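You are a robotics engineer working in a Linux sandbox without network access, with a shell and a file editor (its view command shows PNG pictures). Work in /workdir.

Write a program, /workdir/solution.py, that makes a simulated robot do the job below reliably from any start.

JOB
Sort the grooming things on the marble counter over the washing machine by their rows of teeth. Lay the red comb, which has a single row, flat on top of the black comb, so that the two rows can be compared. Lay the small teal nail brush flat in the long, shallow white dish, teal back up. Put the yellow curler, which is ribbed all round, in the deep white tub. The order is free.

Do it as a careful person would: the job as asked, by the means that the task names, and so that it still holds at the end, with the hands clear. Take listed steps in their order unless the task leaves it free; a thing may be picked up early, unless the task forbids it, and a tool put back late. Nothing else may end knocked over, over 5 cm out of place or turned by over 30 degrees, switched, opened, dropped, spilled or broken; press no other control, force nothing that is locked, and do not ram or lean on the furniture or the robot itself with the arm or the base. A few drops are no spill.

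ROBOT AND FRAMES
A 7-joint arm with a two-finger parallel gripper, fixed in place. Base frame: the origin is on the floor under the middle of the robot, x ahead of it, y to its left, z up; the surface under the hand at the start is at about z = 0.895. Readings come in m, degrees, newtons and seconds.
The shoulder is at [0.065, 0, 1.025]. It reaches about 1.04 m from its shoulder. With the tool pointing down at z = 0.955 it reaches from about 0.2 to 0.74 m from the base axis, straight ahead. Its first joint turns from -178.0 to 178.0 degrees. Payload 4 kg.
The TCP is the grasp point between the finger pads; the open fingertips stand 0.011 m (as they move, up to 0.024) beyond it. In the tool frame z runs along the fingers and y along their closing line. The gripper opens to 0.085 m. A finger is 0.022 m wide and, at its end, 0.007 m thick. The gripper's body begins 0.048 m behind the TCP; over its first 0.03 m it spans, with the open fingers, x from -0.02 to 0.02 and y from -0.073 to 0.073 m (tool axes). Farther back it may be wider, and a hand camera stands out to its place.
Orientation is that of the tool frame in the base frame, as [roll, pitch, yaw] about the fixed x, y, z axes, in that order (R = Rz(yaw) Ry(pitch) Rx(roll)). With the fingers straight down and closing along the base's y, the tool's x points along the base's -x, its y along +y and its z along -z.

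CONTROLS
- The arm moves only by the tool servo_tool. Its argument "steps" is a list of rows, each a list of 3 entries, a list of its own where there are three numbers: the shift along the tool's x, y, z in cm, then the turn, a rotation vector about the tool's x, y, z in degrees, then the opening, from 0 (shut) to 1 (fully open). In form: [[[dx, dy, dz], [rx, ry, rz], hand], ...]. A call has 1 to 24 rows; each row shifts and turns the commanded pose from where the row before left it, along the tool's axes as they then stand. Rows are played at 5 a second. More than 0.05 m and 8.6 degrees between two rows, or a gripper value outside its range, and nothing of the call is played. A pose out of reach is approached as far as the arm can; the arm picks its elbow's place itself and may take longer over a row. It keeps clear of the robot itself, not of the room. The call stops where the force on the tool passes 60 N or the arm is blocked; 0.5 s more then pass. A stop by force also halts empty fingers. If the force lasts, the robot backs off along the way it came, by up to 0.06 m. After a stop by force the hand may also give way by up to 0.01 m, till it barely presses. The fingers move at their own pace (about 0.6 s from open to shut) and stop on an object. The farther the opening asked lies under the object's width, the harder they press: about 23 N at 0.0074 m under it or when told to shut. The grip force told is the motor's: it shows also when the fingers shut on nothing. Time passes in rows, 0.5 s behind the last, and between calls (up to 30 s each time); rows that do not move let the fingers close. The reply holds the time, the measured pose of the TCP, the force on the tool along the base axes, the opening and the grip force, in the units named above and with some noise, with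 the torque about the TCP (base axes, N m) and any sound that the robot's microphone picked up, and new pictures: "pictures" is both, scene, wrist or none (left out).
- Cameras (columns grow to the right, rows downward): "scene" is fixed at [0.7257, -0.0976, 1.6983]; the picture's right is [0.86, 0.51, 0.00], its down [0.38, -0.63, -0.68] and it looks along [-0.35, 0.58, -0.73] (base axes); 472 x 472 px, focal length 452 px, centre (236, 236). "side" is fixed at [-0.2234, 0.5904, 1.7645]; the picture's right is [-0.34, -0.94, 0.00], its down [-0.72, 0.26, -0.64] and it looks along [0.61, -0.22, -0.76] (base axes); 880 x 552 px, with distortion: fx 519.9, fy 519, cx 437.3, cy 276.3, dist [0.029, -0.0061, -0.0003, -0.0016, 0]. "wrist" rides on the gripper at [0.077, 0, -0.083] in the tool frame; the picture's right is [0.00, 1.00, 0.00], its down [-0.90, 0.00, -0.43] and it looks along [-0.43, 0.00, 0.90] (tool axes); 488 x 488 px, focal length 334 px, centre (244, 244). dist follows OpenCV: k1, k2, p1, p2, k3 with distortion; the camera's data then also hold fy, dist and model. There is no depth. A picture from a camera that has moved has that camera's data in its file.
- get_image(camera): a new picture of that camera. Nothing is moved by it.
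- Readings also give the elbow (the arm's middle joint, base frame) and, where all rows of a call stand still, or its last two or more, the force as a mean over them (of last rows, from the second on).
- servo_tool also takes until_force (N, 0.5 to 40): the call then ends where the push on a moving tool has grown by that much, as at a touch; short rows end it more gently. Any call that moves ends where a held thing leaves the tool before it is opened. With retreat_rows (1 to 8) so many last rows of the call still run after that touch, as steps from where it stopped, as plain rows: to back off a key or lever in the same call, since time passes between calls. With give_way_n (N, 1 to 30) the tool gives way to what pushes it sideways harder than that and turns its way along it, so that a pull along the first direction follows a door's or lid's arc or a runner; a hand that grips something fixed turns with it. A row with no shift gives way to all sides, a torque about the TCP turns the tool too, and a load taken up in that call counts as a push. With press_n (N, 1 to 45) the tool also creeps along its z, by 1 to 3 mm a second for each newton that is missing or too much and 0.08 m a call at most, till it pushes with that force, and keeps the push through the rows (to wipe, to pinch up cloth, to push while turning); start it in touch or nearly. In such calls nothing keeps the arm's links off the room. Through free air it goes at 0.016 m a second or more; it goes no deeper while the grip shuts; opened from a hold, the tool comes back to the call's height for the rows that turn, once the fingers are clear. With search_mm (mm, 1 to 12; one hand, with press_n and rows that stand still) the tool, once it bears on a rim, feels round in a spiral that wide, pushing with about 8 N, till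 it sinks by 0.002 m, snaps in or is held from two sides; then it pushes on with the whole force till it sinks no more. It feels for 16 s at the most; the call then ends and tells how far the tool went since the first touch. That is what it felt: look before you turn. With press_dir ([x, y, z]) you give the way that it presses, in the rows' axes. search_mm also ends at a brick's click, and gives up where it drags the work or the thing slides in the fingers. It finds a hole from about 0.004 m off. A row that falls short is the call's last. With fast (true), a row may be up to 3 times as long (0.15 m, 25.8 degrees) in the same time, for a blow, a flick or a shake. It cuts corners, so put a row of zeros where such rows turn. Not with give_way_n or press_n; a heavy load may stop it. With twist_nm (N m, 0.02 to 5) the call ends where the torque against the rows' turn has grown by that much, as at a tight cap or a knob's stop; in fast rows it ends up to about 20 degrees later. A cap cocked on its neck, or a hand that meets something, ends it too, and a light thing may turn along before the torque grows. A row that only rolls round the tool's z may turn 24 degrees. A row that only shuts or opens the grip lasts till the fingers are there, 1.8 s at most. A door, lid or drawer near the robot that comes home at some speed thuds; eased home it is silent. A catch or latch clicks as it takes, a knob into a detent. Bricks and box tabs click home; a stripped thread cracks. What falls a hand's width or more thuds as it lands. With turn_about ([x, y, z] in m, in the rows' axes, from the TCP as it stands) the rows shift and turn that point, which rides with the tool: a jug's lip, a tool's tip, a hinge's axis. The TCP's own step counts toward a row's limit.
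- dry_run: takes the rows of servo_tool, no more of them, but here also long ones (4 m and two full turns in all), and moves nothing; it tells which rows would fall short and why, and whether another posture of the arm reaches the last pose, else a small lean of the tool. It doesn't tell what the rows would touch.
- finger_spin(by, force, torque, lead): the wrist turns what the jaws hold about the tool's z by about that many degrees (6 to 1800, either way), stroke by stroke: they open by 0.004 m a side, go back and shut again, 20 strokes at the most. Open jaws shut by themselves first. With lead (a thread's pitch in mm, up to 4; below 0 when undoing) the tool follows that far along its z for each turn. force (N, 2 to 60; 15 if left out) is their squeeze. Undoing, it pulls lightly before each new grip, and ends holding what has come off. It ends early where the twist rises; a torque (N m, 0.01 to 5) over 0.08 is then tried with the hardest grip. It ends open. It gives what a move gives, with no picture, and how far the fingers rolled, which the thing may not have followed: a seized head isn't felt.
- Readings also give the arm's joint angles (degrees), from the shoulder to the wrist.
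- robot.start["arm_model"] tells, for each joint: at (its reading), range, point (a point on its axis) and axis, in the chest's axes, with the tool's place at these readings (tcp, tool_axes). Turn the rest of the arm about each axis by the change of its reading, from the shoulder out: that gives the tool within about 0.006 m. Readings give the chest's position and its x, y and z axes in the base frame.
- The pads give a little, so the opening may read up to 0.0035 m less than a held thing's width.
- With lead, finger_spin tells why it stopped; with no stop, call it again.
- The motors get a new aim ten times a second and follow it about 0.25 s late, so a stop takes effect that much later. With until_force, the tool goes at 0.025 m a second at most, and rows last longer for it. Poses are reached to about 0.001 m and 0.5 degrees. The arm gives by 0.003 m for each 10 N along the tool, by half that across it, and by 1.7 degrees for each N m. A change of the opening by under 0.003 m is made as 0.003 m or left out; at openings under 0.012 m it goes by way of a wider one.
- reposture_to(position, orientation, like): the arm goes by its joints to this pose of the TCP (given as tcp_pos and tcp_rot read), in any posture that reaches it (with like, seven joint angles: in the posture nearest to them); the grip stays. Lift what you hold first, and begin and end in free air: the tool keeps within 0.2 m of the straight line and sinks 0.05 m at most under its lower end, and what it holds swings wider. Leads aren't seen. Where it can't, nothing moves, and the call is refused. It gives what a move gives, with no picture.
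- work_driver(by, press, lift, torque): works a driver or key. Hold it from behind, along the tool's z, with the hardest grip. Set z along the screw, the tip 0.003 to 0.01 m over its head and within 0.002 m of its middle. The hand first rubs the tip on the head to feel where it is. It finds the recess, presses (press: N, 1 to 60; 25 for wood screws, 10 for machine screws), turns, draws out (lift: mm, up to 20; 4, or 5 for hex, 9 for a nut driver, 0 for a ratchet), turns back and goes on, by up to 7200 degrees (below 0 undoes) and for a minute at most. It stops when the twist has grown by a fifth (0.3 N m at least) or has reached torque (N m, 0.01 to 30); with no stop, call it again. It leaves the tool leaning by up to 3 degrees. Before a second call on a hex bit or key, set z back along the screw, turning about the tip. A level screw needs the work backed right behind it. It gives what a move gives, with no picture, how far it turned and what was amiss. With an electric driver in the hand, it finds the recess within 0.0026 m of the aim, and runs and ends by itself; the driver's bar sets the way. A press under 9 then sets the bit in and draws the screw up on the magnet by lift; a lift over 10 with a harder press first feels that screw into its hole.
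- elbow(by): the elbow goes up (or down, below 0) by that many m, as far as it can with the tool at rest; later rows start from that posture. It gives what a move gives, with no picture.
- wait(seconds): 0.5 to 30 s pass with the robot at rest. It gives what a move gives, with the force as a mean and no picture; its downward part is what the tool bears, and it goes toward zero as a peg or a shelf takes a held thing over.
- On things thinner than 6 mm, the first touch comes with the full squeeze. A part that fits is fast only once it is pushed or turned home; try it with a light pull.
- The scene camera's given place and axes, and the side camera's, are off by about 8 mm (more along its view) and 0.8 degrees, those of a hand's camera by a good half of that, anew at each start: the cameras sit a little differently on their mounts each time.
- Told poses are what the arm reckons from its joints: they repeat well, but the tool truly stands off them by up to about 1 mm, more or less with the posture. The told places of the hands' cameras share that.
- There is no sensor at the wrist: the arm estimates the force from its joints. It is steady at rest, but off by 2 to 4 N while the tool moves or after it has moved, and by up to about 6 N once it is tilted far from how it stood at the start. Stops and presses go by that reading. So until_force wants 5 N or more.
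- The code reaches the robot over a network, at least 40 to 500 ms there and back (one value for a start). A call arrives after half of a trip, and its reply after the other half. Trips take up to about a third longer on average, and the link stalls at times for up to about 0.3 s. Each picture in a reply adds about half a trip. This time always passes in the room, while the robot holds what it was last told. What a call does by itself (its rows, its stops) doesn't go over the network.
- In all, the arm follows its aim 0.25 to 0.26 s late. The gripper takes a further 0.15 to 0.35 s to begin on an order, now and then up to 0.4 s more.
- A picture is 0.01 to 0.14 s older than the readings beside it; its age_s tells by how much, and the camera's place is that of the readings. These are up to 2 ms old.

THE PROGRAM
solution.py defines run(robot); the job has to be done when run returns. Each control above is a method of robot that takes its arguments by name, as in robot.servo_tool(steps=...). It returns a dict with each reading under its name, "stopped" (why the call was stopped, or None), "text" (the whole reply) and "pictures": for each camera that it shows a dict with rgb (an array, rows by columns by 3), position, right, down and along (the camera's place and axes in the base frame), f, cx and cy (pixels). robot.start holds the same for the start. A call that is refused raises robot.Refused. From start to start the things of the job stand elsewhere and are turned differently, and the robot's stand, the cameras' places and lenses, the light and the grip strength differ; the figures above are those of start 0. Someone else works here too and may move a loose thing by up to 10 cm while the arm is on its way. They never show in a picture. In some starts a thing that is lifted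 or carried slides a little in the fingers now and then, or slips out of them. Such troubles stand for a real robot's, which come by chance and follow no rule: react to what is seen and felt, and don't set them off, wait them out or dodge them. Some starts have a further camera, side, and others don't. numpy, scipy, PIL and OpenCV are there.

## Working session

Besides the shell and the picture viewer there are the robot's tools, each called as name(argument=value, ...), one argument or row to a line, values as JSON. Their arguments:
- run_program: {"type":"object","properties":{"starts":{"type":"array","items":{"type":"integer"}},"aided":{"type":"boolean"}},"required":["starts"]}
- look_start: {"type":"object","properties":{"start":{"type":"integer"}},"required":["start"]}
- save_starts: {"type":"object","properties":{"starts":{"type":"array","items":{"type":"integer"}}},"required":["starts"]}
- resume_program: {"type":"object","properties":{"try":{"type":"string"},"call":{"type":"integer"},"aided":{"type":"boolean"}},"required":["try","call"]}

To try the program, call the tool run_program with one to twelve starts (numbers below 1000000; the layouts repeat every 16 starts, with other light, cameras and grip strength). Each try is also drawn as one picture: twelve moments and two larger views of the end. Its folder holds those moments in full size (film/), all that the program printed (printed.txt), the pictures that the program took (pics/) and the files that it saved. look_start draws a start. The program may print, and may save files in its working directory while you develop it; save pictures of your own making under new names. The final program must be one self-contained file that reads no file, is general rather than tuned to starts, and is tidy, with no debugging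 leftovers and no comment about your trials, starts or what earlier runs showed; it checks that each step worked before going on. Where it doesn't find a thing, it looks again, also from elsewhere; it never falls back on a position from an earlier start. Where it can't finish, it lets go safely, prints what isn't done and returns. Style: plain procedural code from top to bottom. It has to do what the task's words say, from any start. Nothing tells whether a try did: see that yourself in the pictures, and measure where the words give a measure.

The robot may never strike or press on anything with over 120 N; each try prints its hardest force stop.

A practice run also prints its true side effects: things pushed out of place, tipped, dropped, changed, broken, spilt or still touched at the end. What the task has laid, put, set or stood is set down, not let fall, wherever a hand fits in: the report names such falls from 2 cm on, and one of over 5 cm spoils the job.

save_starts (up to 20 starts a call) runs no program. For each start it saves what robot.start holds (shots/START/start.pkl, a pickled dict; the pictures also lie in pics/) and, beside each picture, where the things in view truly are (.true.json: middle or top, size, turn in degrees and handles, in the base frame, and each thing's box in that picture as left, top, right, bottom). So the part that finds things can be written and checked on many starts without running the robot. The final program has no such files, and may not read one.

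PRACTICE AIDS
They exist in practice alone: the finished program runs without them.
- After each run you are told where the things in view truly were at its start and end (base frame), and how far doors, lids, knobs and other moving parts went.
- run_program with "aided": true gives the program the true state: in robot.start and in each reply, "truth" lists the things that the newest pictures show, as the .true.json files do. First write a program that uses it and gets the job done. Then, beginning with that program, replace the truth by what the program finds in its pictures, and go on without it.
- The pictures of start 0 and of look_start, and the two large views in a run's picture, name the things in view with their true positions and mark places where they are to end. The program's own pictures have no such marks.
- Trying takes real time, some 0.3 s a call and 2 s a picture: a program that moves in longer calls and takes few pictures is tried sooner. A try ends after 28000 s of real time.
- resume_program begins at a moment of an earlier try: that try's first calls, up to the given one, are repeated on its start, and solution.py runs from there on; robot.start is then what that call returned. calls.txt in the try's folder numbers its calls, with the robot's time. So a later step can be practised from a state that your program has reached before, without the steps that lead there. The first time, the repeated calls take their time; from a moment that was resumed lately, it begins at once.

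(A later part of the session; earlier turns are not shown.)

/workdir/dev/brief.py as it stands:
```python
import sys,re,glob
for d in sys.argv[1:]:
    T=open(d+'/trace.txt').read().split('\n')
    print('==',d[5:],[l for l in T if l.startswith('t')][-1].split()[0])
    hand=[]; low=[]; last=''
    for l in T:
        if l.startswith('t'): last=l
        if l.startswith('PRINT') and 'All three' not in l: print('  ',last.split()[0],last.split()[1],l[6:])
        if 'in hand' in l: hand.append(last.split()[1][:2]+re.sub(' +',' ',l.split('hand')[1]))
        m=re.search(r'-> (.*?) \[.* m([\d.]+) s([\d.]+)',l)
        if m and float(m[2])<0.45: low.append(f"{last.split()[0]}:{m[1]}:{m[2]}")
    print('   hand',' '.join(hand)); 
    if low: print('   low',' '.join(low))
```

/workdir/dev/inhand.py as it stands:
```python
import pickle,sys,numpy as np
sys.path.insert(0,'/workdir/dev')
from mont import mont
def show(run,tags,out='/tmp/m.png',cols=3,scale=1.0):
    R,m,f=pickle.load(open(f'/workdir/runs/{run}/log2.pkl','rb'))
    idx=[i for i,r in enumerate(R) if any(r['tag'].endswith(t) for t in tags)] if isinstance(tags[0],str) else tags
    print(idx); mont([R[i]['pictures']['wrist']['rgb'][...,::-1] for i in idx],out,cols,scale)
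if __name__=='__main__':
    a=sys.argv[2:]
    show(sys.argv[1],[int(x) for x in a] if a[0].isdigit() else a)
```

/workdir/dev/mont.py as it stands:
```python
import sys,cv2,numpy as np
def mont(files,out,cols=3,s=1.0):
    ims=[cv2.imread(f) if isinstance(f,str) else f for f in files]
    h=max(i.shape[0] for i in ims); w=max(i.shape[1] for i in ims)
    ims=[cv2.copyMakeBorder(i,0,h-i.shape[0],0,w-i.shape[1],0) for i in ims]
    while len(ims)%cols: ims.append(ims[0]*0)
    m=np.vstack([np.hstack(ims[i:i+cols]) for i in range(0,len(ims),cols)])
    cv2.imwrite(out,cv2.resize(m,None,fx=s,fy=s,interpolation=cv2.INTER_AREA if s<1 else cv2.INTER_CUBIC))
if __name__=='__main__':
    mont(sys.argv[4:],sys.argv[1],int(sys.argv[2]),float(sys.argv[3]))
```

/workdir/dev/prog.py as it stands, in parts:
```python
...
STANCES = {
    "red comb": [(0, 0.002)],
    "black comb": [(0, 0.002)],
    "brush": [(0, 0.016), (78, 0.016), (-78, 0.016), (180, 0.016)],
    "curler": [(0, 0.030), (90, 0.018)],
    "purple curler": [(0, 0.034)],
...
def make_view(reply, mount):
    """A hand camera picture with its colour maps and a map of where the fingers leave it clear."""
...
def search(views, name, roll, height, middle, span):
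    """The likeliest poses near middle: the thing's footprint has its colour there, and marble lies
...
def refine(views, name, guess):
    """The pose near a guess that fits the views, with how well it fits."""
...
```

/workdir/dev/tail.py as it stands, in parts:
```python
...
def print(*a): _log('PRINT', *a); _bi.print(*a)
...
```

run_program(
  starts=[49,51,53],
)

```text
start 49: the program ran to its end; ended at 293 s after 101 calls; force stops 0; side effects: none; picture: runs/014_start49/film.png
truly, at the start (base frame, m): comb middle [0.361, 0.349, 0.897], turned -103.0 degrees; comb middle [0.533, 0.327, 0.897], turned -101.0 degrees; bench nail brush middle [0.246, 0.441, 0.911], turned 70.0 degrees; wax disc dish top [0.199, 0.621, 0.899], turned -45.0 degrees; hair curler middle [0.436, 0.265, 0.925], turned -37.0 degrees; white plastic tub top [0.707, 0.481, 0.899], turned -45.0 degrees; wax disc dish middle [0.199, 0.621, 0.901], turned -45.0 degrees; washing machine half load key middle [0.139, 0.396, 0.768], slid to -0.0 (shut 0.0, open 0.004)
truly, at the end (base frame, m): comb middle [0.532, 0.327, 0.901], turned -101.0 degrees; comb middle [0.533, 0.327, 0.897], turned -101.0 degrees; bench nail brush middle [0.201, 0.624, 0.915], turned -42.0 degrees; wax disc dish top [0.199, 0.621, 0.899], turned -45.0 degrees; hair curler middle [0.695, 0.471, 0.929], turned 113.0 degrees; white plastic tub top [0.707, 0.481, 0.899], turned -45.0 degrees; cotton wool ball middle [0.355, 0.459, 0.902]; washing machine programme dial middle [0.304, 0.225, 0.757], turned to 0.0 degrees (shut 0.0, open 270.0); white plastic tub middle [0.707, 0.481, 0.934], turned -45.0 degrees; wax disc dish middle [0.199, 0.621, 0.901], turned -45.0 degrees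; light blue cleaning cloth middle [0.436, 0.746, 1.171], its own corners [[0.411, 0.754, 1.155], [0.486, 0.695, 1.157], [0.528, 0.758, 1.155], [0.348, 0.837, 1.158]], 41% lying open
truly, parts that move: washing machine half load key slides from 0 (shut) to 4 (open) mm: -0 at the start, -0 to -0 on the way, -0 at the end; washing machine programme dial turns from 0 (shut) to 270 (open) degrees: 0 at the start, 0 to 0 on the way, 0 at the end; right woven basket lid turns from 0 (shut) to 92 (open) degrees: -0 at the start, -0 to -0 on the way, -0 at the end; towel radiator return valve turns from 0 (shut) to 180 (open) degrees: 180 at the start, 180 to 180 on the way, 180 at the end; washing machine door turns from 0 (shut) to 125 (open) degrees: 0 at the start, 0 to 0 on the way, 0 at the end
Setback: TEST toppled curler
All three things are in their places.

start 51: the program ran to its end; ended at 444 s after 138 calls; force stops 0; side effects: door was changed; picture: runs/014_start51/film.png
truly, at the start (base frame, m): comb middle [0.311, 0.433, 0.897], turned 58.0 degrees; comb middle [0.458, 0.382, 0.897], turned -62.0 degrees; bench nail brush middle [0.178, 0.447, 0.911], turned -81.0 degrees; wax disc dish top [0.218, 0.673, 0.899], turned -45.0 degrees; hair curler middle [0.423, 0.255, 0.925], turned -1.0 degrees; white plastic tub top [0.725, 0.533, 0.899], turned -45.0 degrees; cotton wool ball middle [0.39, 0.494, 0.902]; washing machine programme dial middle [0.34, 0.261, 0.757], turned to 0.0 degrees (shut 0.0, open 270.0); washing machine half load key middle [0.175, 0.432, 0.768], slid to -0.0 (shut 0.0, open 0.004)
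truly, at the end (base frame, m): comb middle [0.458, 0.382, 0.901], turned -62.0 degrees; comb middle [0.458, 0.382, 0.897], turned -62.0 degrees; bench nail brush middle [0.233, 0.658, 0.915], turned 134.0 degrees; wax disc dish top [0.218, 0.673, 0.899], turned -45.0 degrees; hair curler middle [0.716, 0.523, 0.929], turned -160.0 degrees; white plastic tub top [0.726, 0.533, 0.899], turned -45.0 degrees; cotton wool ball middle [0.39, 0.494, 0.902]; washing machine programme dial middle [0.34, 0.261, 0.757], turned to 0.0 degrees (shut 0.0, open 270.0)
truly, parts that move: washing machine programme dial turns from 0 (shut) to 270 (open) degrees: 0 at the start, 0 to 0 on the way, 0 at the end; washing machine half load key slides from 0 (shut) to 4 (open) mm: -0 at the start, -0 to -0 on the way, -0 at the end; right woven basket lid turns from 0 (shut) to 92 (open) degrees: -0 at the start, -0 to -0 on the way, -0 at the end; towel radiator return valve turns from 0 (shut) to 180 (open) degrees: 180 at the start, 180 to 180 on the way, 180 at the end; washing machine door turns from 0 (shut) to 125 (open) degrees: 0 at the start, 0 to 0 on the way, 0 at the end
Setback: TEST toppled curler
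Setback: the curler doesn't stay in place
All three things are in their places.

start 53: the program ran to its end; ended at 318 s after 106 calls; force stops 0; side effects: none; picture: runs/014_start53/film.png
truly, at the start (base frame, m): comb middle [0.345, 0.194, 0.897], turned -159.0 degrees; comb middle [0.499, 0.189, 0.897], turned -110.0 degrees; bench nail brush middle [0.111, 0.432, 0.911], turned 159.0 degrees; wax disc dish top [0.227, 0.552, 0.899], turned 155.0 degrees; hair curler middle [0.291, 0.393, 0.925], turned -43.0 degrees; white plastic tub top [0.668, 0.449, 0.899], turned -45.0 degrees; wax disc dish middle [0.227, 0.552, 0.901], turned 155.0 degrees; cotton wool ball middle [0.319, 0.424, 0.902]; washing machine power key middle [0.076, 0.389, 0.768], slid to -0.0 (shut 0.0, open 0.004); washing machine half load key middle [0.104, 0.361, 0.768], slid to -0.0 (shut 0.0, open 0.004)
truly, at the end (base frame, m): comb middle [0.499, 0.195, 0.901], turned -111.0 degrees; comb middle [0.499, 0.189, 0.897], turned -110.0 degrees; bench nail brush middle [0.206, 0.563, 0.915], turned 155.0 degrees; wax disc dish top [0.227, 0.552, 0.899], turned 155.0 degrees; hair curler middle [0.66, 0.444, 0.929], turned 139.0 degrees; white plastic tub top [0.668, 0.449, 0.899], turned -45.0 degrees; cotton wool ball middle [0.319, 0.424, 0.902]; wax disc dish middle [0.227, 0.552, 0.901], turned 155.0 degrees; white plastic tub middle [0.668, 0.449, 0.934], turned -45.0 degrees; light blue cleaning cloth middle [0.4, 0.71, 1.171], its own corners [[0.376, 0.718, 1.155], [0.451, 0.659, 1.157], [0.492, 0.723, 1.155], [0.313, 0.802, 1.158]], 41% lying open; washing machine programme dial middle [0.269, 0.19, 0.757], turned to 0.0 degrees (shut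 0.0, open 270.0); hair curler middle [0.696, 0.478, 0.929], turned -45.0 degrees; right woven basket lid middle [0.41, 0.733, 1.15], turned to -0.0 degrees (shut 0.0, open 92.0); towel radiator return valve middle [0.637, 0.624, 1.3], turned to 180.0 degrees (shut 0.0, open 180.0)
truly, parts that move: washing machine power key slides from 0 (shut) to 4 (open) mm: -0 at the start, -0 to -0 on the way, -0 at the end; washing machine half load key slides from 0 (shut) to 4 (open) mm: -0 at the start, -0 to -0 on the way, -0 at the end; washing machine programme dial turns from 0 (shut) to 270 (open) degrees: 0 at the start, 0 to 0 on the way, 0 at the end; right woven basket lid turns from 0 (shut) to 92 (open) degrees: -0 at the start, -0 to -0 on the way, -0 at the end; towel radiator return valve turns from 0 (shut) to 180 (open) degrees: 180 at the start, 180 to 180 on the way, 180 at the end; washing machine soap drawer slides from 0 (shut) to 150 (open) mm: 0 at the start, 0 to 0 on the way, 0 at the end; washing machine door turns from 0 (shut) to 125 (open) degrees: 0 at the start, 0 to 0 on the way, 0 at the end; dotted shoe rack clear flap turns from 0 (shut) to 170 (open) degrees: -0 at the start, -0 to -0 on the way, -0 at the end
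Setback: TEST toppled curler
All three things are in their places.
```

```bash
cd /workdir; python3 dev/brief.py runs/014_start49 runs/014_start51 runs/014_start53; grep -E "curler|PRINT|survey" runs/014_start51/trace.txt | grep -v purple | cut -c1-150 | sed 's/  */ /g; s/curler_job>//g' | head -110
```

```text
== 014_start49 t293
   t54 curler_job>release>rise Setback: TEST toppled curler
   hand cu [-0.8 -0.1 1.9] 0.07 cu [-19.2 3.1 18.7] 0.21 cu [-4.4 0.7 0.9] 0.20 cu [ 0.8 -2. -2.9] 0.08 cu [0.1 0.2 2.3] 0.06 cu [-0.1 -0.2 1.3] 0.08 br [-1.2 1.4 1.4] 0.21 br [ 1.5 0.2 -3.2] 0.34 co [-0.6 -0.6 0.6] 0.15 co [-0.3 0.3 -0.2] 0.03
   low t158:curler:0.41 t162:curler:0.36 t164:curler:0.32 t168:curler:0.34 t193:curler:0.39 t293:curler:0.35
== 014_start51 t444
   t65 curler_job>release>rise Setback: TEST toppled curler
   t216 curler_job>curler_job>set_upright>take>close_in>lower Setback: the curler doesn't stay in place
   hand cu [-0.7 -1.1 2.3] 0.17 cu [ 1.9 -2.2 -0.5] 0.11 cu [-3.2 0.6 0.7] 0.09 cu [ 3.7 -3.6 2.2] 0.26 cu [0.5 1.4 0.3] 0.14 cu [-1.8 1.4 0.4] 0.18 br [-0.7 -0.3 2.3] 0.18 br [ 0.6 0.1 -1.3] 0.21 co [-0.1 -2.1 1.4] 0.27 co [-0.2 0.3 -0.8] 0.27
   low t174:curler:0.34 t176:curler:0.39 t181:curler:0.37 t187:curler:0.34 t190:curler:0.41 t192:curler:0.38 t195:curler:0.41 t197:curler:0.35 t201:curler:0.36 t203:curler:0.37 t206:curler:0.36 t208:curler:0.37 t211:curler:0.36 t213:curler:0.38 t216:curler:0.39 t249:curler:0.30 t275:curler:0.32 t278:curler:0.35 t282:curler:0.40 t444:curler:0.31
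== 014_start53 t318
   t59 curler_job>release>rise Setback: TEST toppled curler
   hand cu [ 0.7 -0.8 2.9] 0.03 cu [ 2. -2.1 1.6] 0.12 cu [ 0.3 -1.8 -0.3] 0.11 cu [ 1.1 -0.6 1.7] 0.09 cu [-3.5 2.6 0.4] 0.11 cu [-1.9 -0.4 -4.6] 0.17 br [-1.3 1.9 -0.9] 0.09 br [-0. -0.1 -0.2] 0.01 co [-1.8 1. 0.7] 0.02 co [-0.2 0.9 0.7] 0.03
t4 survey>travel n4 [0.3429 0.2827 1.18 ] rel100 tilt0 gap0.0853 J[ 48 12 4 68 -1 100 101] F[0.9, 1.3, -2.5] PIC0 
t10 survey>travel n21 [0.0838 0.4793 1.3086] rel-0 tilt20 gap0.0853 J[ 68 18 -38 42 17 104 -8] F[0.9, -0.4, -2.7] PIC1 
t14 survey>travel n13 [0.248 0.4639 1.3299] rel0 tilt22 gap0.0853 J[ 55 21 -31 32 17 107 -6] F[-1.2, 0.2, -1.9] PIC2 
t17 survey>travel n13 [0.3997 0.365 1.3302] rel-0 tilt30 gap0.0853 J[ 28 12 -28 49 10 91 -5] F[-1.0, 1.1, 0.5] PIC3 
t20 survey>travel n13 [0.5062 0.2273 1.33 ] rel0 tilt28 gap0.0853 J[ 14 13 -20 45 7 94 -3] F[-0.2, 0.0, -2.3] PIC4 
t24 survey>travel n17 [0.3974 0.2817 1.1498] rel-70 tilt0 gap0.0853 J[ 31 18 -14 66 5 96 -74] F[1.5, -1.9, 0.5] PIC5 
 -> curler [0.4224 0.2559] yaw0.0 roll0 m0.67 s4.00 0.7s
t40 take>close_in>travel n20 [0.426 0.2639 1.057 ] rel30 tilt-0 gap0.0853 J[ 14 23 -32 79 12 81 19] F[1.6, -0.2, -1.1] PIC6 
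 -> curler [0.4216 0.2553] yaw0.0 roll0 m0.69 s1.00 0.1s
t43 take>close_in>lower n12 [0.4248 0.2611 1.0064] rel30 tilt-0 gap0.0601 J[ 14 24 -32 87 13 73 18] F[1.7, -0.7, 0.4] PIC7 
 -> curler None 0.1s
t45 take>close_in>travel n5 [0.4244 0.2626 1.0565] rel30 tilt-0 gap0.0853 J[ 15 22 -32 80 12 81 19] F[0.5, 0.6, -2.0] PIC8 
 -> curler [0.465 0.1658] yaw0.0 roll0 m0.47 s0.68 0.1s
t48 take>close_in>travel n8 [0.468 0.1732 1.0561] rel42 tilt0 gap0.0853 J[ 2 21 -30 81 10 80 33] F[-0.9, 1.4, -0.2] PIC9 
 -> curler [0.4646 0.1657] yaw0.0 roll0 m0.68 s1.00 0.1s
t50 take>close_in>lower n11 [0.4679 0.1723 1.0068] rel43 tilt0 gap0.0601 J[ 2 23 -29 88 12 72 32] F[1.7, 0.0, -0.3] PIC10 
 -> curler [0.4644 0.1658] yaw0.0 roll0 m0.63 s1.00 0.1s
t52 take>close_in n4 [0.4684 0.1735 1.0073] rel42 tilt-20 gap0.0601 J[ 17 34 -24 73 22 94 23] F[0.8, 0.9, 0.4] 
t55 take>close_in>lower n12 [0.4672 0.1721 0.9551] rel42 tilt-20 gap0.0601 J[ 17 37 -24 79 23 86 21] F[1.6, -0.7, -1.2] 
t57 take>set_gap n3 [0.4677 0.1729 0.9566] rel42 tilt-20 gap0.0364 J[ 16 37 -25 78 24 87 21] F[0.9, 0.5, 1.0] PIC11 
t58 rise n3 [0.4675 0.1725 0.976 ] rel42 tilt-20 gap0.0364 J[ 16 36 -25 76 23 90 22] F[4.3, 0.7, -2.0] 
t61 curler_job n10 [0.4672 0.1731 0.9615] rel42 tilt45 gap0.0364 J[-53 34 -68 124 -23 18 81] F[-1.6, -0.2, -0.9] 
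t63 release>set_gap n3 [0.4674 0.1732 0.9614] rel42 tilt45 gap0.0447 J[-53 34 -68 124 -23 19 81] F[-1.6, -0.2, -0.7] 
t65 release>rise n7 [0.4678 0.1726 1.0419] rel42 tilt45 gap0.0447 J[-61 24 -74 115 -25 35 76] F[-2.8, -0.8, -2.5] 
PRINT Setback: TEST toppled curler
t73 survey>travel n21 [0.3424 0.2828 1.1794] rel100 tilt-0 gap0.0528 J[ 4 24 -69 66 23 104 79] F[2.7, 0.9, -1.2] 
t79 survey>travel n7 [0.3746 0.2467 1.1796] rel115 tilt0 gap0.0848 J[ 39 12 2 68 0 100 116] F[-1.0, -1.4, 0.0] PIC12 
t84 survey>travel n19 [0.1436 0.472 1.3105] rel15 tilt20 gap0.0848 J[ 75 16 -1 41 -6 104 17] F[-0.7, -0.1, -0.9] PIC13 
t87 survey>travel n13 [0.3014 0.4375 1.3296] rel15 tilt22 gap0.0848 J[ 60 20 8 31 -11 108 18] F[-2.6, 1.7, -0.3] PIC14 
t91 survey>travel n13 [0.4432 0.3213 1.3305] rel15 tilt30 gap0.0848 J[ 42 12 13 48 -15 94 20] F[-2.4, 1.3, -1.4] PIC15 
t94 survey>travel n13 [0.5297 0.1711 1.3291] rel15 tilt28 gap0.0848 J[ 28 13 23 46 -18 96 22] F[-1.8, 1.9, -2.0] PIC16 
t98 survey>travel n17 [0.4293 0.2396 1.1505] rel-55 tilt0 gap0.0848 J[ 50 18 26 67 -8 97 -48] F[0.0, 1.8, -1.9] PIC17 
 -> curler [0.5026 0.174 ] yaw-27.8 roll90 m0.70 s4.00 0.8s
t110 inspect_tub>travel n15 [0.5905 0.4253 1.0747] rel6 tilt38 gap0.0601 J[ 38 26 4 79 -12 37 17] F[-2.4, 0.6, -2.4] 
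t118 inspect_tub>travel n18 [0.7142 0.5265 1.0727] rel6 tilt38 gap0.0601 J[ 38 53 6 29 -12 60 11] F[-2.7, -2.1, -3.2] PIC1
 -> curler None 0.1s
t123 set_upright>take>close_in>travel n19 [0.5043 0.172 1.0277] rel41 tilt-0 gap0.0848 J[23 24 3 79 -1 77 43] F[0.8, -0.9, -0.
 -> curler [0.5016 0.1728] yaw-27.3 roll90 m0.73 s1.00 0.2s
t126 set_upright>take>close_in>lower n12 [0.5022 0.1733 0.975 ] rel41 tilt-0 gap0.0549 J[24 26 5 86 -2 68 43] F[-0.5, 1.1, -0.4
 -> curler [0.5021 0.1719] yaw-28.2 roll90 m0.74 s1.00 0.2s
t128 set_upright>take>close_in n2 [0.5027 0.1719 0.9756] rel41 tilt0 gap0.0549 J[24 26 5 87 -2 68 43] F[-0.6, 1.8, -1.8] 
t130 set_upright>take>close_in>lower n12 [0.5011 0.1729 0.9244] rel40 tilt-0 gap0.0549 J[24 29 4 92 -2 60 43] F[1.6, 0.6, 0.3] 
 -> curler [0.5015 0.1717] yaw-26.7 roll90 m0.70 s0.99 0.1s
t132 set_upright>take>set_gap n3 [0.5012 0.1729 0.9249] rel41 tilt-0 gap0.0385 J[24 29 4 92 -2 60 42] F[1.6, 0.4, 0.4] PIC22 
t137 set_upright>carry n21 [0.3146 0.2943 0.9454] rel90 tilt0 gap0.0385 J[ 34 19 -19 105 7 57 83] F[1.7, -0.2, 0.8] 
t139 set_upright>set_down>lower n4 [0.3167 0.2943 0.9307] rel90 tilt0 gap0.0385 J[ 35 20 -17 106 7 55 83] F[1.7, -1.7, 0.0]
t142 set_upright>set_down>lower n14 [0.3156 0.2954 0.9249] rel90 tilt-0 gap0.0385 J[ 36 20 -17 107 8 54 82] F[1.5, 0.9, 0.3
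t143 set_upright>set_down>release>set_gap n3 [0.3156 0.2954 0.9249] rel90 tilt-0 gap0.0463 J[ 36 20 -17 107 8 54 82] F[1.5,
t145 set_upright>set_down>release>rise n7 [0.3154 0.2942 1.0044] rel90 tilt-0 gap0.0463 J[ 34 15 -18 98 5 68 85] F[0.7, -1
t146 set_upright>inspect>travel n4 [0.3164 0.2939 1.041 ] rel90 tilt0 gap0.0853 J[ 34 13 -19 93 4 74 86] F[0.8, 0.4, -2.3]
 -> curler [0.3133 0.2948] yaw47.4 roll90 m0.64 s1.00 0.1s
t148 set_upright>take>close_in>travel n4 [0.2955 0.311 1.0254] rel85 tilt-0 gap0.0853 J[ 37 14 -20 96 5 71 80] F[-0.2, -0
 -> curler [0.3132 0.2947] yaw47.9 roll90 m0.63 s1.00 0.1s
t151 set_upright>take>close_in>lower n11 [0.2957 0.3111 0.9753] rel85 tilt0 gap0.0603 J[ 37 17 -20 102 6 63 79] F[1.3, -0.4
 -> curler [0.3136 0.2945] yaw47.2 roll90 m0.59 s1.00 0.1s
t153 set_upright>take>close_in n6 [0.2963 0.3112 0.9759] rel84 tilt-35 gap0.0603 J[ 66 27 -15 97 36 81 43] F[0.0, 0.9, 0.6]
t156 set_upright>take>close_in>lower n12 [0.2966 0.3107 0.9253] rel85 tilt-35 gap0.0603 J[ 66 31 -15 101 38 74 38] F[1.4, 0.
t158 set_upright>take>set_gap n3 [0.2967 0.3107 0.9255] rel84 tilt-35 gap0.0380 J[ 66 31 -15 101 38 74 38] F[1.3, 0.2, -1.7]
t160 set_upright>rise n4 [0.2967 0.3105 0.9556] rel85 tilt-35 gap0.0380 J[ 65 28 -15 99 37 78 41] F[1.7, -2.4, -2.8] 
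t163 set_upright n13 [0.3228 0.2864 0.9693] rel90 tilt55 gap0.0380 J[ -5 39 -29 100 -32 75 131] F[-4.3, 1.5, -0.6] 
t164 set_upright>set_down>lower n4 [0.3221 0.2862 0.9551] rel90 tilt55 gap0.0380 J[ -4 40 -29 100 -32 73 132] F[-3.3, 1.7, 2.6
t167 set_upright>set_down>lower n14 [0.3231 0.2856 0.9485] rel90 tilt55 gap0.0380 J[ -5 41 -29 100 -31 72 133] F[-3.1, 0.9, 3.
t169 set_upright>set_down>release>set_gap n3 [0.3231 0.2856 0.9485] rel90 tilt55 gap0.0463 J[ -5 41 -29 100 -31 73 133] F[-3.4
t171 set_upright>set_down>release>rise n7 [0.3235 0.2852 1.0288] rel90 tilt55 gap0.0463 J[ -6 34 -31 95 -33 82 126] F[-1.8, 1
t174 set_upright>inspect>travel n11 [0.3133 0.2945 1.0672] rel90 tilt0 gap0.0853 J[ 26 13 -30 90 6 79 84] F[-0.4, 1.1, -1.
 -> curler [0.3125 0.2946] yaw47.2 roll90 m0.34 s1.00 0.1s
t176 set_upright>take>close_in>travel n5 [0.295 0.3108 1.025 ] rel84 tilt0 gap0.0853 J[ 29 15 -30 95 8 72 76] F[1.2, -0.8
 -> curler [0.3181 0.2889] yaw43.1 roll90 m0.39 s1.00 0.1s
t179 set_upright>take>close_in>lower n12 [0.3021 0.3063 0.9755] rel81 tilt-0 gap0.0603 J[ 30 18 -28 101 10 64 72] F[-0.1, -1
 -> curler [0.3197 0.2839] yaw33.9 roll90 m0.45 s1.00 0.1s
t181 set_upright>take>close_in>travel n6 [0.3063 0.3036 1.0255] rel73 tilt0 gap0.0853 J[ 29 14 -28 96 7 71 66] F[-0.2, -0.
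 -> curler [0.3156 0.29 ] yaw30.5 roll90 m0.37 s1.00 0.1s
t185 set_upright>take>close_in>lower n12 [0.3026 0.3103 0.9757] rel69 tilt-0 gap0.0603 J[ 32 18 -27 100 9 64 59] F[2.3, -0.
 -> curler [0.3181 0.2826] yaw20.8 roll90 m0.46 s1.00 0.1s
t187 set_upright>take>close_in>travel n6 [0.3104 0.305 1.0257] rel60 tilt0 gap0.0853 J[ 30 15 -25 94 6 72 54] F[0.0, -0.3
 -> curler [0.3154 0.2904] yaw21.6 roll90 m0.34 s1.00 0.1s
t190 set_upright>take>close_in>lower n12 [0.3066 0.3123 0.9748] rel60 tilt-0 gap0.0603 J[ 32 18 -25 100 9 63 51] F[1.6, -1.
 -> curler [0.3157 0.2812] yaw13.4 roll90 m0.41 s1.00 0.1s
t192 set_upright>take>close_in>travel n6 [0.3096 0.3042 1.0256] rel53 tilt-0 gap0.0853 J[ 32 15 -24 95 6 72 47] F[0.0, 1.1
 -> curler [0.3126 0.2896] yaw7.7 roll90 m0.38 s1.00 0.1s
t195 set_upright>take>close_in>lower n12 [0.3097 0.3128 0.9749] rel46 tilt-0 gap0.0603 J[ 34 19 -23 100 8 64 38] F[-0.2, 0.
 -> curler [0.3108 0.28 ] yaw-1.5 roll90 m0.41 s1.00 0.2s
t197 set_upright>take>close_in>travel n6 [0.3107 0.3038 1.0253] rel38 tilt0 gap0.0853 J[ 33 14 -22 95 6 72 32] F[3.1, -0.1
 -> curler [0.3136 0.2888] yaw2.4 roll90 m0.35 s1.00 0.2s
t201 set_upright>take>close_in>lower n12 [0.3122 0.3131 0.9757] rel41 tilt0 gap0.0603 J[ 34 18 -22 99 8 64 33] F[2.0, 0.8,
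 -> curler [0.3156 0.2807] yaw9.8 roll90 m0.36 s1.00 0.2s
t203 set_upright>take>close_in>travel n6 [0.312 0.3043 1.0257] rel50 tilt0 gap0.0853 J[ 32 15 -24 94 6 72 43] F[1.3, 0.3,
 -> curler [0.3132 0.289 ] yaw4.5 roll90 m0.37 s1.00 0.1s
t206 set_upright>take>close_in>lower n12 [0.3112 0.3125 0.9747] rel44 tilt-0 gap0.0603 J[ 35 18 -21 100 7 64 37] F[1.6, 0.9
 -> curler [0.3167 0.2824] yaw11.7 roll90 m0.36 s1.00 0.2s
t208 set_upright>take>close_in>travel n5 [0.3114 0.3055 1.0251] rel51 tilt0 gap0.0853 J[ 33 15 -22 95 6 72 45] F[1.5, -0.4
 -> curler [0.3128 0.2891] yaw4.4 roll90 m0.37 s1.00 0.1s
t211 set_upright>take>close_in>lower n12 [0.3112 0.3129 0.9758] rel43 tilt-0 gap0.0603 J[ 35 18 -21 100 7 64 36] F[1.4, -0.
 -> curler [0.3166 0.2823] yaw11.4 roll90 m0.36 s1.00 0.1s
t213 set_upright>take>close_in>travel n5 [0.3122 0.3065 1.0256] rel51 tilt0 gap0.0853 J[ 32 15 -23 94 6 72 45] F[-1.1, 0.2
 -> curler [0.3129 0.2889] yaw4.1 roll90 m0.38 s1.00 0.1s
t216 set_upright>take>close_in>lower n12 [0.3109 0.312 0.9752] rel43 tilt-0 gap0.0603 J[ 35 18 -21 100 7 64 35] F[2.0, 1.0
 -> curler [0.3231 0.2642] yaw-78.1 roll90 m0.39 s0.86 0.1s
PRINT Setback: the curler doesn't stay in place
t224 survey>travel n14 [0.3428 0.2834 1.1801] rel100 tilt-0 gap0.0684 J[ 25 14 -28 67 7 100 93] F[0.3, 0.8, -2.2] 
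t227 survey>travel n5 [0.3224 0.3017 1.1799] rel85 tilt0 gap0.0853 J[ 50 12 1 68 0 100 86] F[2.6, 1.1, -0.3] PIC44 
t235 survey>travel n21 [0.0506 0.4799 1.3088] rel-15 tilt20 gap0.0853 J[ 68 23 -62 40 39 109 -31] F[1.8, -1.7, 0.0] PIC45 
t238 survey>travel n13 [0.215 0.4759 1.3296] rel-15 tilt22 gap0.0853 J[ 58 25 -54 30 40 112 -27] F[-2.6, 1.7, -1.3] PIC46 
t242 survey>travel n13 [0.3742 0.3893 1.3299] rel-15 tilt30 gap0.0853 J[ 26 18 -57 46 35 97 -30] F[-0.5, 1.4, -0.5] PIC47 
t245 survey>travel n13 [0.4887 0.2572 1.3295] rel-15 tilt28 gap0.0853 J[ 10 18 -50 43 31 99 -28] F[1.8, 0.6, -2.9] PIC48 
t249 survey>travel n17 [0.3772 0.3059 1.1497] rel-85 tilt0 gap0.0853 J[ 18 23 -43 65 15 98 -98] F[1.8, -1.0, -1.2] PIC49 
 -> curler [0.3127 0.2947] yaw0.0 roll0 m0.30 s4.83 0.8s
t262 inspect_tub>travel n18 [0.5906 0.4238 1.0744] rel7 tilt38 gap0.0603 J[ 4 38 -60 78 47 46 -23] F[-2.6, -0.3, -1.9] 
t269 inspect_tub>travel n19 [0.7161 0.5255 1.074 ] rel7 tilt38 gap0.0603 J[ 27 60 -54 26 48 66 -3] F[-2.6, -0.1, -1.7] PIC5
 -> curler None 0.1s
```

View /workdir/runs/014_start51/film.png

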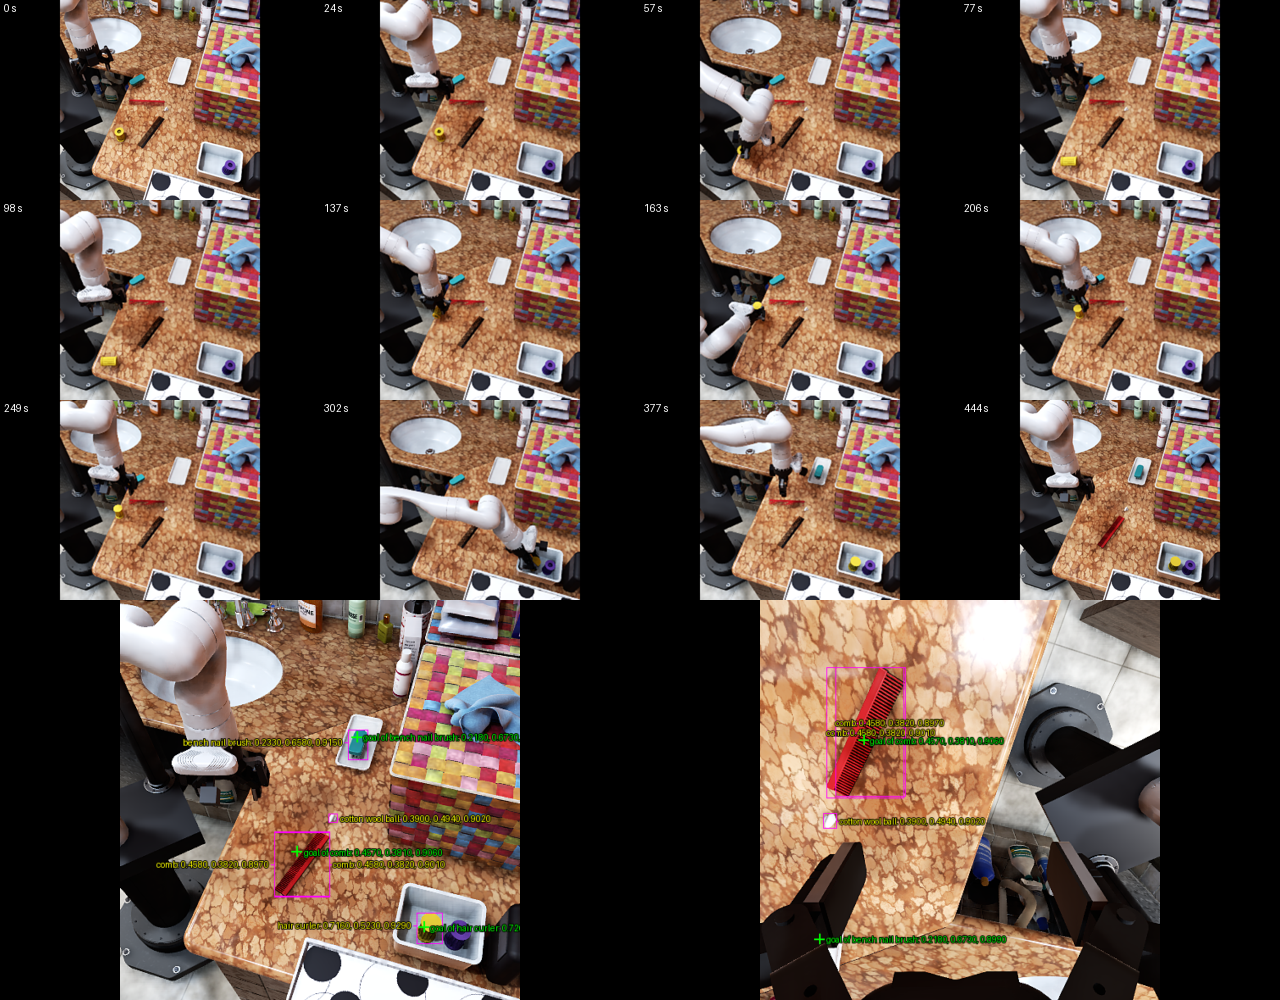

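```bash
cd /workdir; python3 - <<'E'
import json,glob,sys,numpy as np
sys.path.insert(0,'dev'); import lay
seen=set()
for f in sorted(glob.glob('/workdir/shots/*/pics/*.true.json'))+glob.glob('/workdir/runs/*/*/*.true.json'):
    for t in json.load(open(f))['things']:
        if t['name'] not in seen or 'door' in t['name'] and 'wash' not in t['name']:
            k=(t['name'],tuple(t.get('centre',[])))
            if k in seen: continue
            seen.add(t['name']); seen.add(k)
            print(f.split('/')[3],{k:v for k,v in t.items() if k in('name','centre','pivot','handles','now','shut_open')} if 'door' in t['name'] else (t['name'],t.get('centre')))
E
cat runs/014_start51/printed.txt | tail -5; ls runs/014_start51
```

```text
0 ('comb', [0.351, 0.389, 0.897])
0 ('bench nail brush', [0.239, 0.488, 0.911])
0 ('wax disc dish', None)
0 ('hair curler', [0.38, 0.26, 0.925])
0 ('white plastic tub', None)
0 ('cotton wool ball', [0.39, 0.423, 0.902])
0 ('washing machine half load key', [0.175, 0.361, 0.768])
1 ('washing machine programme dial', [0.304, 0.225, 0.757])
10 ('washing machine power key', [0.076, 0.389, 0.768])
14 {'name': 'door lever', 'centre': [0.171, -0.283, 1.1], 'pivot': [0.183, -0.236, 1.1], 'now': -0.0, 'shut_open': [0.0, 35.0]}
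15 ('light blue cleaning cloth', [0.4, 0.71, 1.171])
2 ('right woven basket lid', [0.374, 0.697, 1.15])
20 ('washing machine soap drawer', [0.016, 0.55, 0.777])
32 {'name': 'door lever', 'centre': [0.206, -0.318, 1.1], 'pivot': [0.218, -0.272, 1.1], 'now': -0.0, 'shut_open': [0.0, 35.0]}
9 {'name': 'door thumb turn', 'centre': [0.195, -0.183, 1.007], 'handles': [[0.193, -0.181, 1.005]], 'pivot': [0.218, -0.201, 1.005], 'now': -0.0, 'shut_open': [0.0, 90.0]}
Setback: TEST toppled curler
Setback: the curler doesn't stay in place
All three things are in their places.
calls.txt
film
film.png
log2.pkl
pics
printed.txt
solution.py
trace.txt
```

```bash
cd /workdir; python3 - <<'E'
import sys; sys.path.insert(0,'dev')
from mont import mont
import cv2,glob
fs=['start0/pics/000_side.png']+[f for n in (14,32,9,1,3) for f in glob.glob(f'shots/{n}/pics/000_side.png')]
print(fs)
mont([cv2.imread(f) for f in fs[:4]],'/tmp/m.png',2,0.85)
E
python3 - <<'E'
import pickle,glob,re,numpy as np
for d in sorted(glob.glob('/workdir/runs/*/trace.txt')):
    J=[np.array(m.split(),int) for m in re.findall(r'J\[([-\d ]+)\]',open(d).read())]
    J=np.array(J); e=np.column_stack([.06+.4208*np.sin(np.radians(J[:,1]))*np.cos(np.radians(J[:,0])),.4208*np.sin(np.radians(J[:,1]))*np.sin(np.radians(J[:,0])),1.025+.4208*np.cos(np.radians(J[:,1]))])
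    k=e[:,1].argmin(); print(d.split('/')[-2],np.round(e[k],2),J[k])
E
```

```text
['start0/pics/000_side.png', 'shots/14/pics/000_side.png', 'shots/32/pics/000_side.png', 'shots/9/pics/000_side.png', 'shots/1/pics/000_side.png', 'shots/3/pics/000_side.png']Traceback (most recent call last):
  File "<stdin>", line 4, in <module>
IndexError: too many indices for array: array is 1-dimensional, but 2 were indexed
```

View /tmp/m.png

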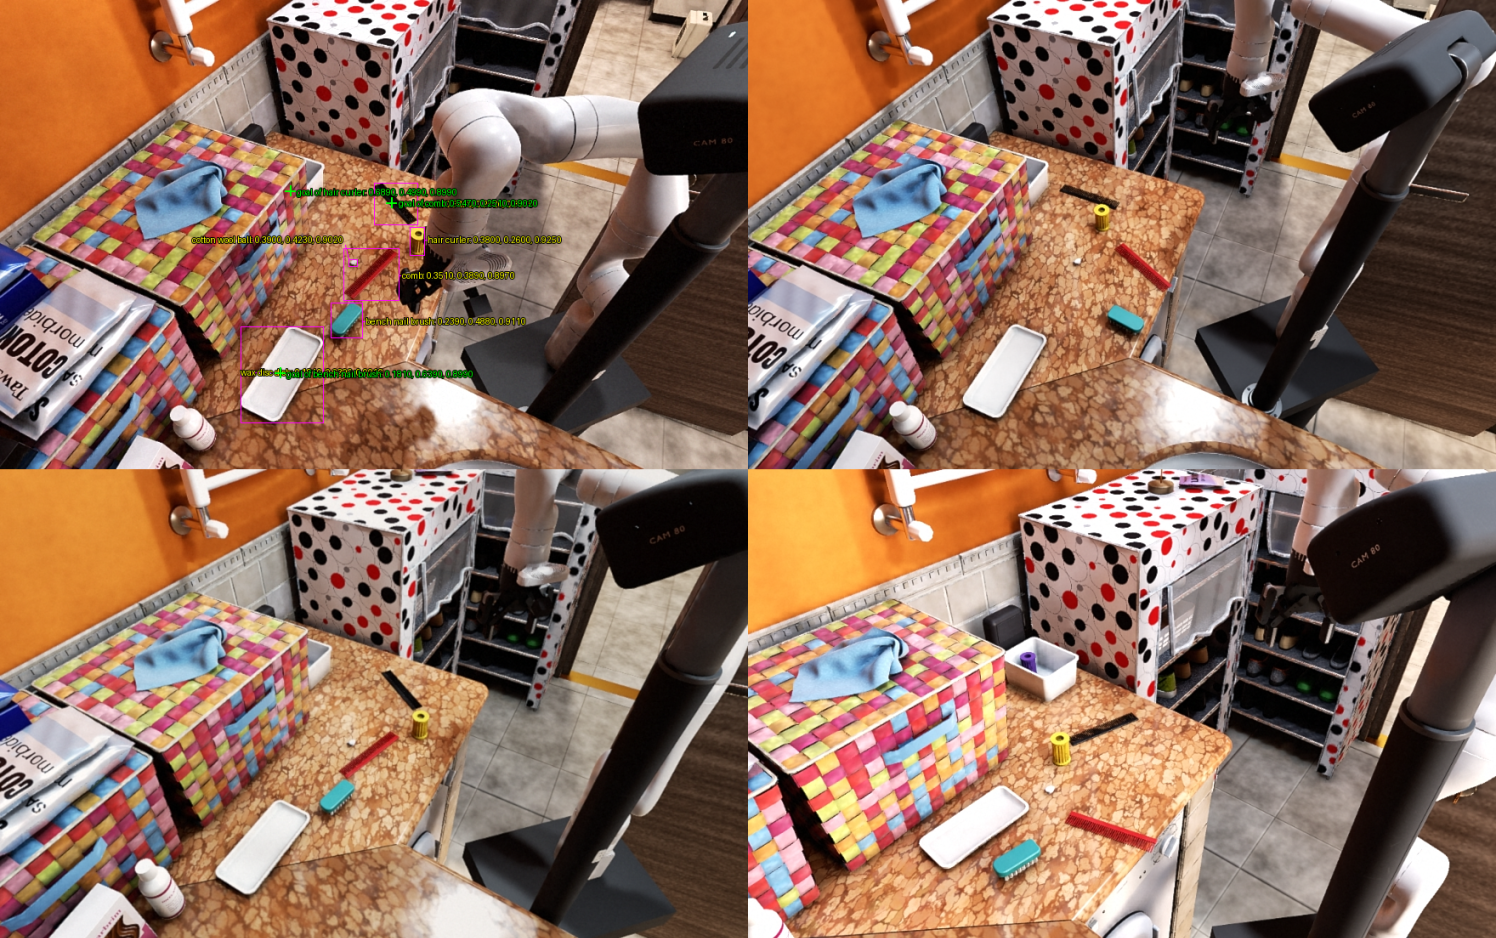

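```bash
cd /workdir; cat > dev/elb.py <<'E'
import sys,glob,re,numpy as np
for d in sys.argv[1:]:
    L=[l for l in open(d+'/trace.txt') if re.search(r'J\[',l)]
    if not L: continue
    J=np.array([np.array(re.search(r'J\[([-\d ]+)\]',l)[1].split(),int) for l in L]); a,b=np.radians(J[:,:2].T)
    e=np.column_stack([.06+.4208*np.sin(b)*np.cos(a),.4208*np.sin(b)*np.sin(a),1.025+.4208*np.cos(b)])
    k=e[:,1].argmin(); m=e[:,0].argmin(); print(d.split('/')[-1],np.round(e[k],2),J[k],L[k].split()[1][-30:],'| minx',np.round(e[m],2),'J3',J[:,2].min(),J[:,2].max())
E
python3 dev/elb.py runs/00[89]* runs/01*
```

```text
008_start48 [ 0.16 -0.03  1.43] [-19  14 -53 120  -9  31  47] curler_job>take>close_in>lower | minx [ 0.08 -0.01  1.45] J3 -56 25
009_start49 [0.07 0.01 1.45] [ 36   2   3 108  -5  43  10] urler_job>take>close_in>travel | minx [0.07 0.11 1.43] J3 -27 24
009_start50 [0.07 0.   1.45] [ 10   2 -22 105  -6  60  30] urler_job>take>close_in>travel | minx [0.07 0.01 1.45] J3 -80 30
009_start51 [ 0.11 -0.09  1.43] [-58  14 -88 113  -8  37  38] urler_job>take>close_in>travel | minx [0.09 0.11 1.43] J3 -88 26
009_start52 [ 0.15 -0.    1.44] [ -2  13 -66 106  12  70  70] comb_job>take>close_in>travel | minx [0.07 0.01 1.45] J3 -68 24
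009_start53 [0.08 0.01 1.45] [ 22   3 -14 108   1  68 -16] comb_job>take>close_in>travel | minx [0.08 0.11 1.43] J3 -45 24
009_start54 [0.06 0.   1.45] [  9   0   3 109 -19  55  52] urler_job>take>close_in>travel | minx [0.06 0.   1.45] J3 -67 25
009_start55 [0.23 0.01 1.41] [  4  24 -70  66  23 104  79] survey>travel | minx [0.09 0.11 1.43] J3 -82 25
009_start56 [ 0.05 -0.01  1.45] [ 36  -2   3 117   3  30  -4] urler_job>take>close_in>travel | minx [ 0.05 -0.01  1.45] J3 -48 24
010_start54 [0.22 0.01 1.41] [  5  23 -67  66  22 104  80] survey>travel | minx [0.08 0.11 1.43] J3 -67 25
011_start54 [0.14 0.04 1.44] [ 27  13  21  45 -17  97  22] survey>travel | minx [0.08 0.11 1.43] J3 -21 26
012_start54 [0.16 0.04 1.43] [ 20  15 -29  44  21  97 -23] survey>survey>travel | minx [0.08 0.11 1.43] J3 -47 26
013_start49 [0.07 0.01 1.45] [ 48   2   8 108   0  42   0] urler_job>take>close_in>travel | minx [0.07 0.11 1.43] J3 -61 25
013_start52 [ 0.29 -0.03  1.38] [ -8  33 -32 101 -26  70  35] curler_job>_topple | minx [0.06 0.01 1.45] J3 -82 24
013_start57 [0.24 0.01 1.4 ] [  2  26 -76  67  26 105  76] survey>travel | minx [0.08 0.11 1.43] J3 -80 26
014_start49 [ 0.2  -0.06  1.42] [-22  21 -46 127 -73  17 115] curler_job | minx [ 0.07 -0.    1.45] J3 -46 26
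014_start51 [ 0.2  -0.19  1.37] [-53  34 -68 124 -23  18  81] curler_job | minx [0.08 0.02 1.44] J3 -88 26
014_start53 [ 0.25 -0.04  1.4 ] [-11  28 -65 128 -45   8  90] curler_job | minx [0.06 0.17 1.41] J3 -65 42
```

```bash
cd /workdir; cat > /tmp/v.py <<'E'
import pickle,sys,numpy as np,glob,re
sys.path.insert(0,'dev')
import prog as P
# raw outline matches of both stances for the curler in every close view
P.likeness=lambda *a:1.0
for run in ('014_start49','014_start51','014_start53','009_start55'):
    R,m,f=pickle.load(open(f'runs/{run}/log2.pkl','rb'))
    T=open(f'runs/{run}/trace.txt').read().split('\n'); out=[]
    for i,l in enumerate(T):
        k=re.search(r'PIC(\d+)',l); c=re.search(r'-> curler \[([\d. ]+)\]',T[i+1]) if k and i+1<len(T) else None
        if c:
            v=P.make_view(R[int(k[1])],m); at=np.append(np.array(c[1].split(),float),0); b=[]
            for st in P.STANCES['curler']:
                b.append(max([P.refine([v],'curler',g)['match'] for g in P.search([v],'curler',*st,at,.08)],default=0))
            out.append(f"{l.split()[0]}:{b[0]:.2f}/{b[1]:.2f}")
    print(run,' '.join(out))
E
python3 /tmp/v.py; python3 dev/inhand.py 014_start51 21 22 24 27 28 29 30 31 32; grep -n "in hand" -B1 runs/014_start49/trace.txt | head -9 | cut -c1-150
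```

```text
014_start49 t38:0.64/0.34 t40:0.58/0.34 t110:0.48/0.63 t113:0.34/0.57 t117:0.29/0.50 t131:0.43/0.61 t133:0.50/0.63 t136:0.31/0.59 t158:0.69/0.35 t162:0.75/0.33 t164:0.82/0.26 t168:0.75/0.32
014_start51 t40:0.69/0.36 t45:0.47/0.28 t48:0.68/0.35 t50:0.63/0.34 t123:0.46/0.73 t126:0.41/0.74 t130:0.42/0.70 t146:0.35/0.63 t148:0.54/0.63 t151:0.34/0.47 t174:0.69/0.32 t176:0.66/0.33 t179:0.63/0.34 t181:0.65/0.37 t185:0.63/0.46 t187:0.60/0.34 t190:0.55/0.35 t192:0.60/0.38 t195:0.50/0.37 t197:0.58/0.30 t201:0.49/0.33 t203:0.60/0.37 t206:0.49/0.37 t208:0.60/0.37 t211:0.48/0.36 t213:0.60/0.38 t216:0.50/0.33 t275:0.70/0.27 t278:0.73/0.25 t282:0.72/0.32
014_start53 t42:0.65/0.36 t45:0.61/0.34 t120:0.44/0.79 t123:0.37/0.81 t127:0.33/0.71 t148:0.45/0.62 t150:0.46/0.72 t152:0.39/0.71 t174:0.73/0.36 t178:0.76/0.32 t180:0.71/0.32 t184:0.53/0.28
009_start55 t49:0.66/0.26 t53:0.70/0.27 t57:0.73/0.29 t116:0.67/0.26 t119:0.74/0.27 t124:0.83/0.26 t181:0.70/0.28 t184:0.81/0.26 t188:0.78/0.25
[21, 22, 24, 27, 28, 29, 30, 31, 32]
24-t46 curler_job>take>set_gap n3 [0.4391 0.2717 0.9574] rel30 tilt-20 gap0.0368 J[44 39  7 71  4 89 26] F[1.5, 1.8, -1.1] PIC8 
25:    -> in hand [-0.8 -0.1  1.9] 0.07
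--
59-t119 curler_job>curler_job>set_upright>take>set_gap n3 [0.4601 0.2702 0.9247] rel32 tilt-0 gap0.0378 J[37 30  4 90 -2 61 35] F[0.5, 1.0, -0.7] PIC1
60:    -> in hand [-19.2   3.1  18.7] 0.21
--
74-t142 curler_job>curler_job>set_upright>take>set_gap n3 [0.3552 0.252  0.9253] rel87 tilt-35 gap0.0381 J[ 57  30 -10 103  37  71  41] F[1.6, -0.7, 0
75:    -> in hand [-4.4  0.7  0.9] 0.20
--
```

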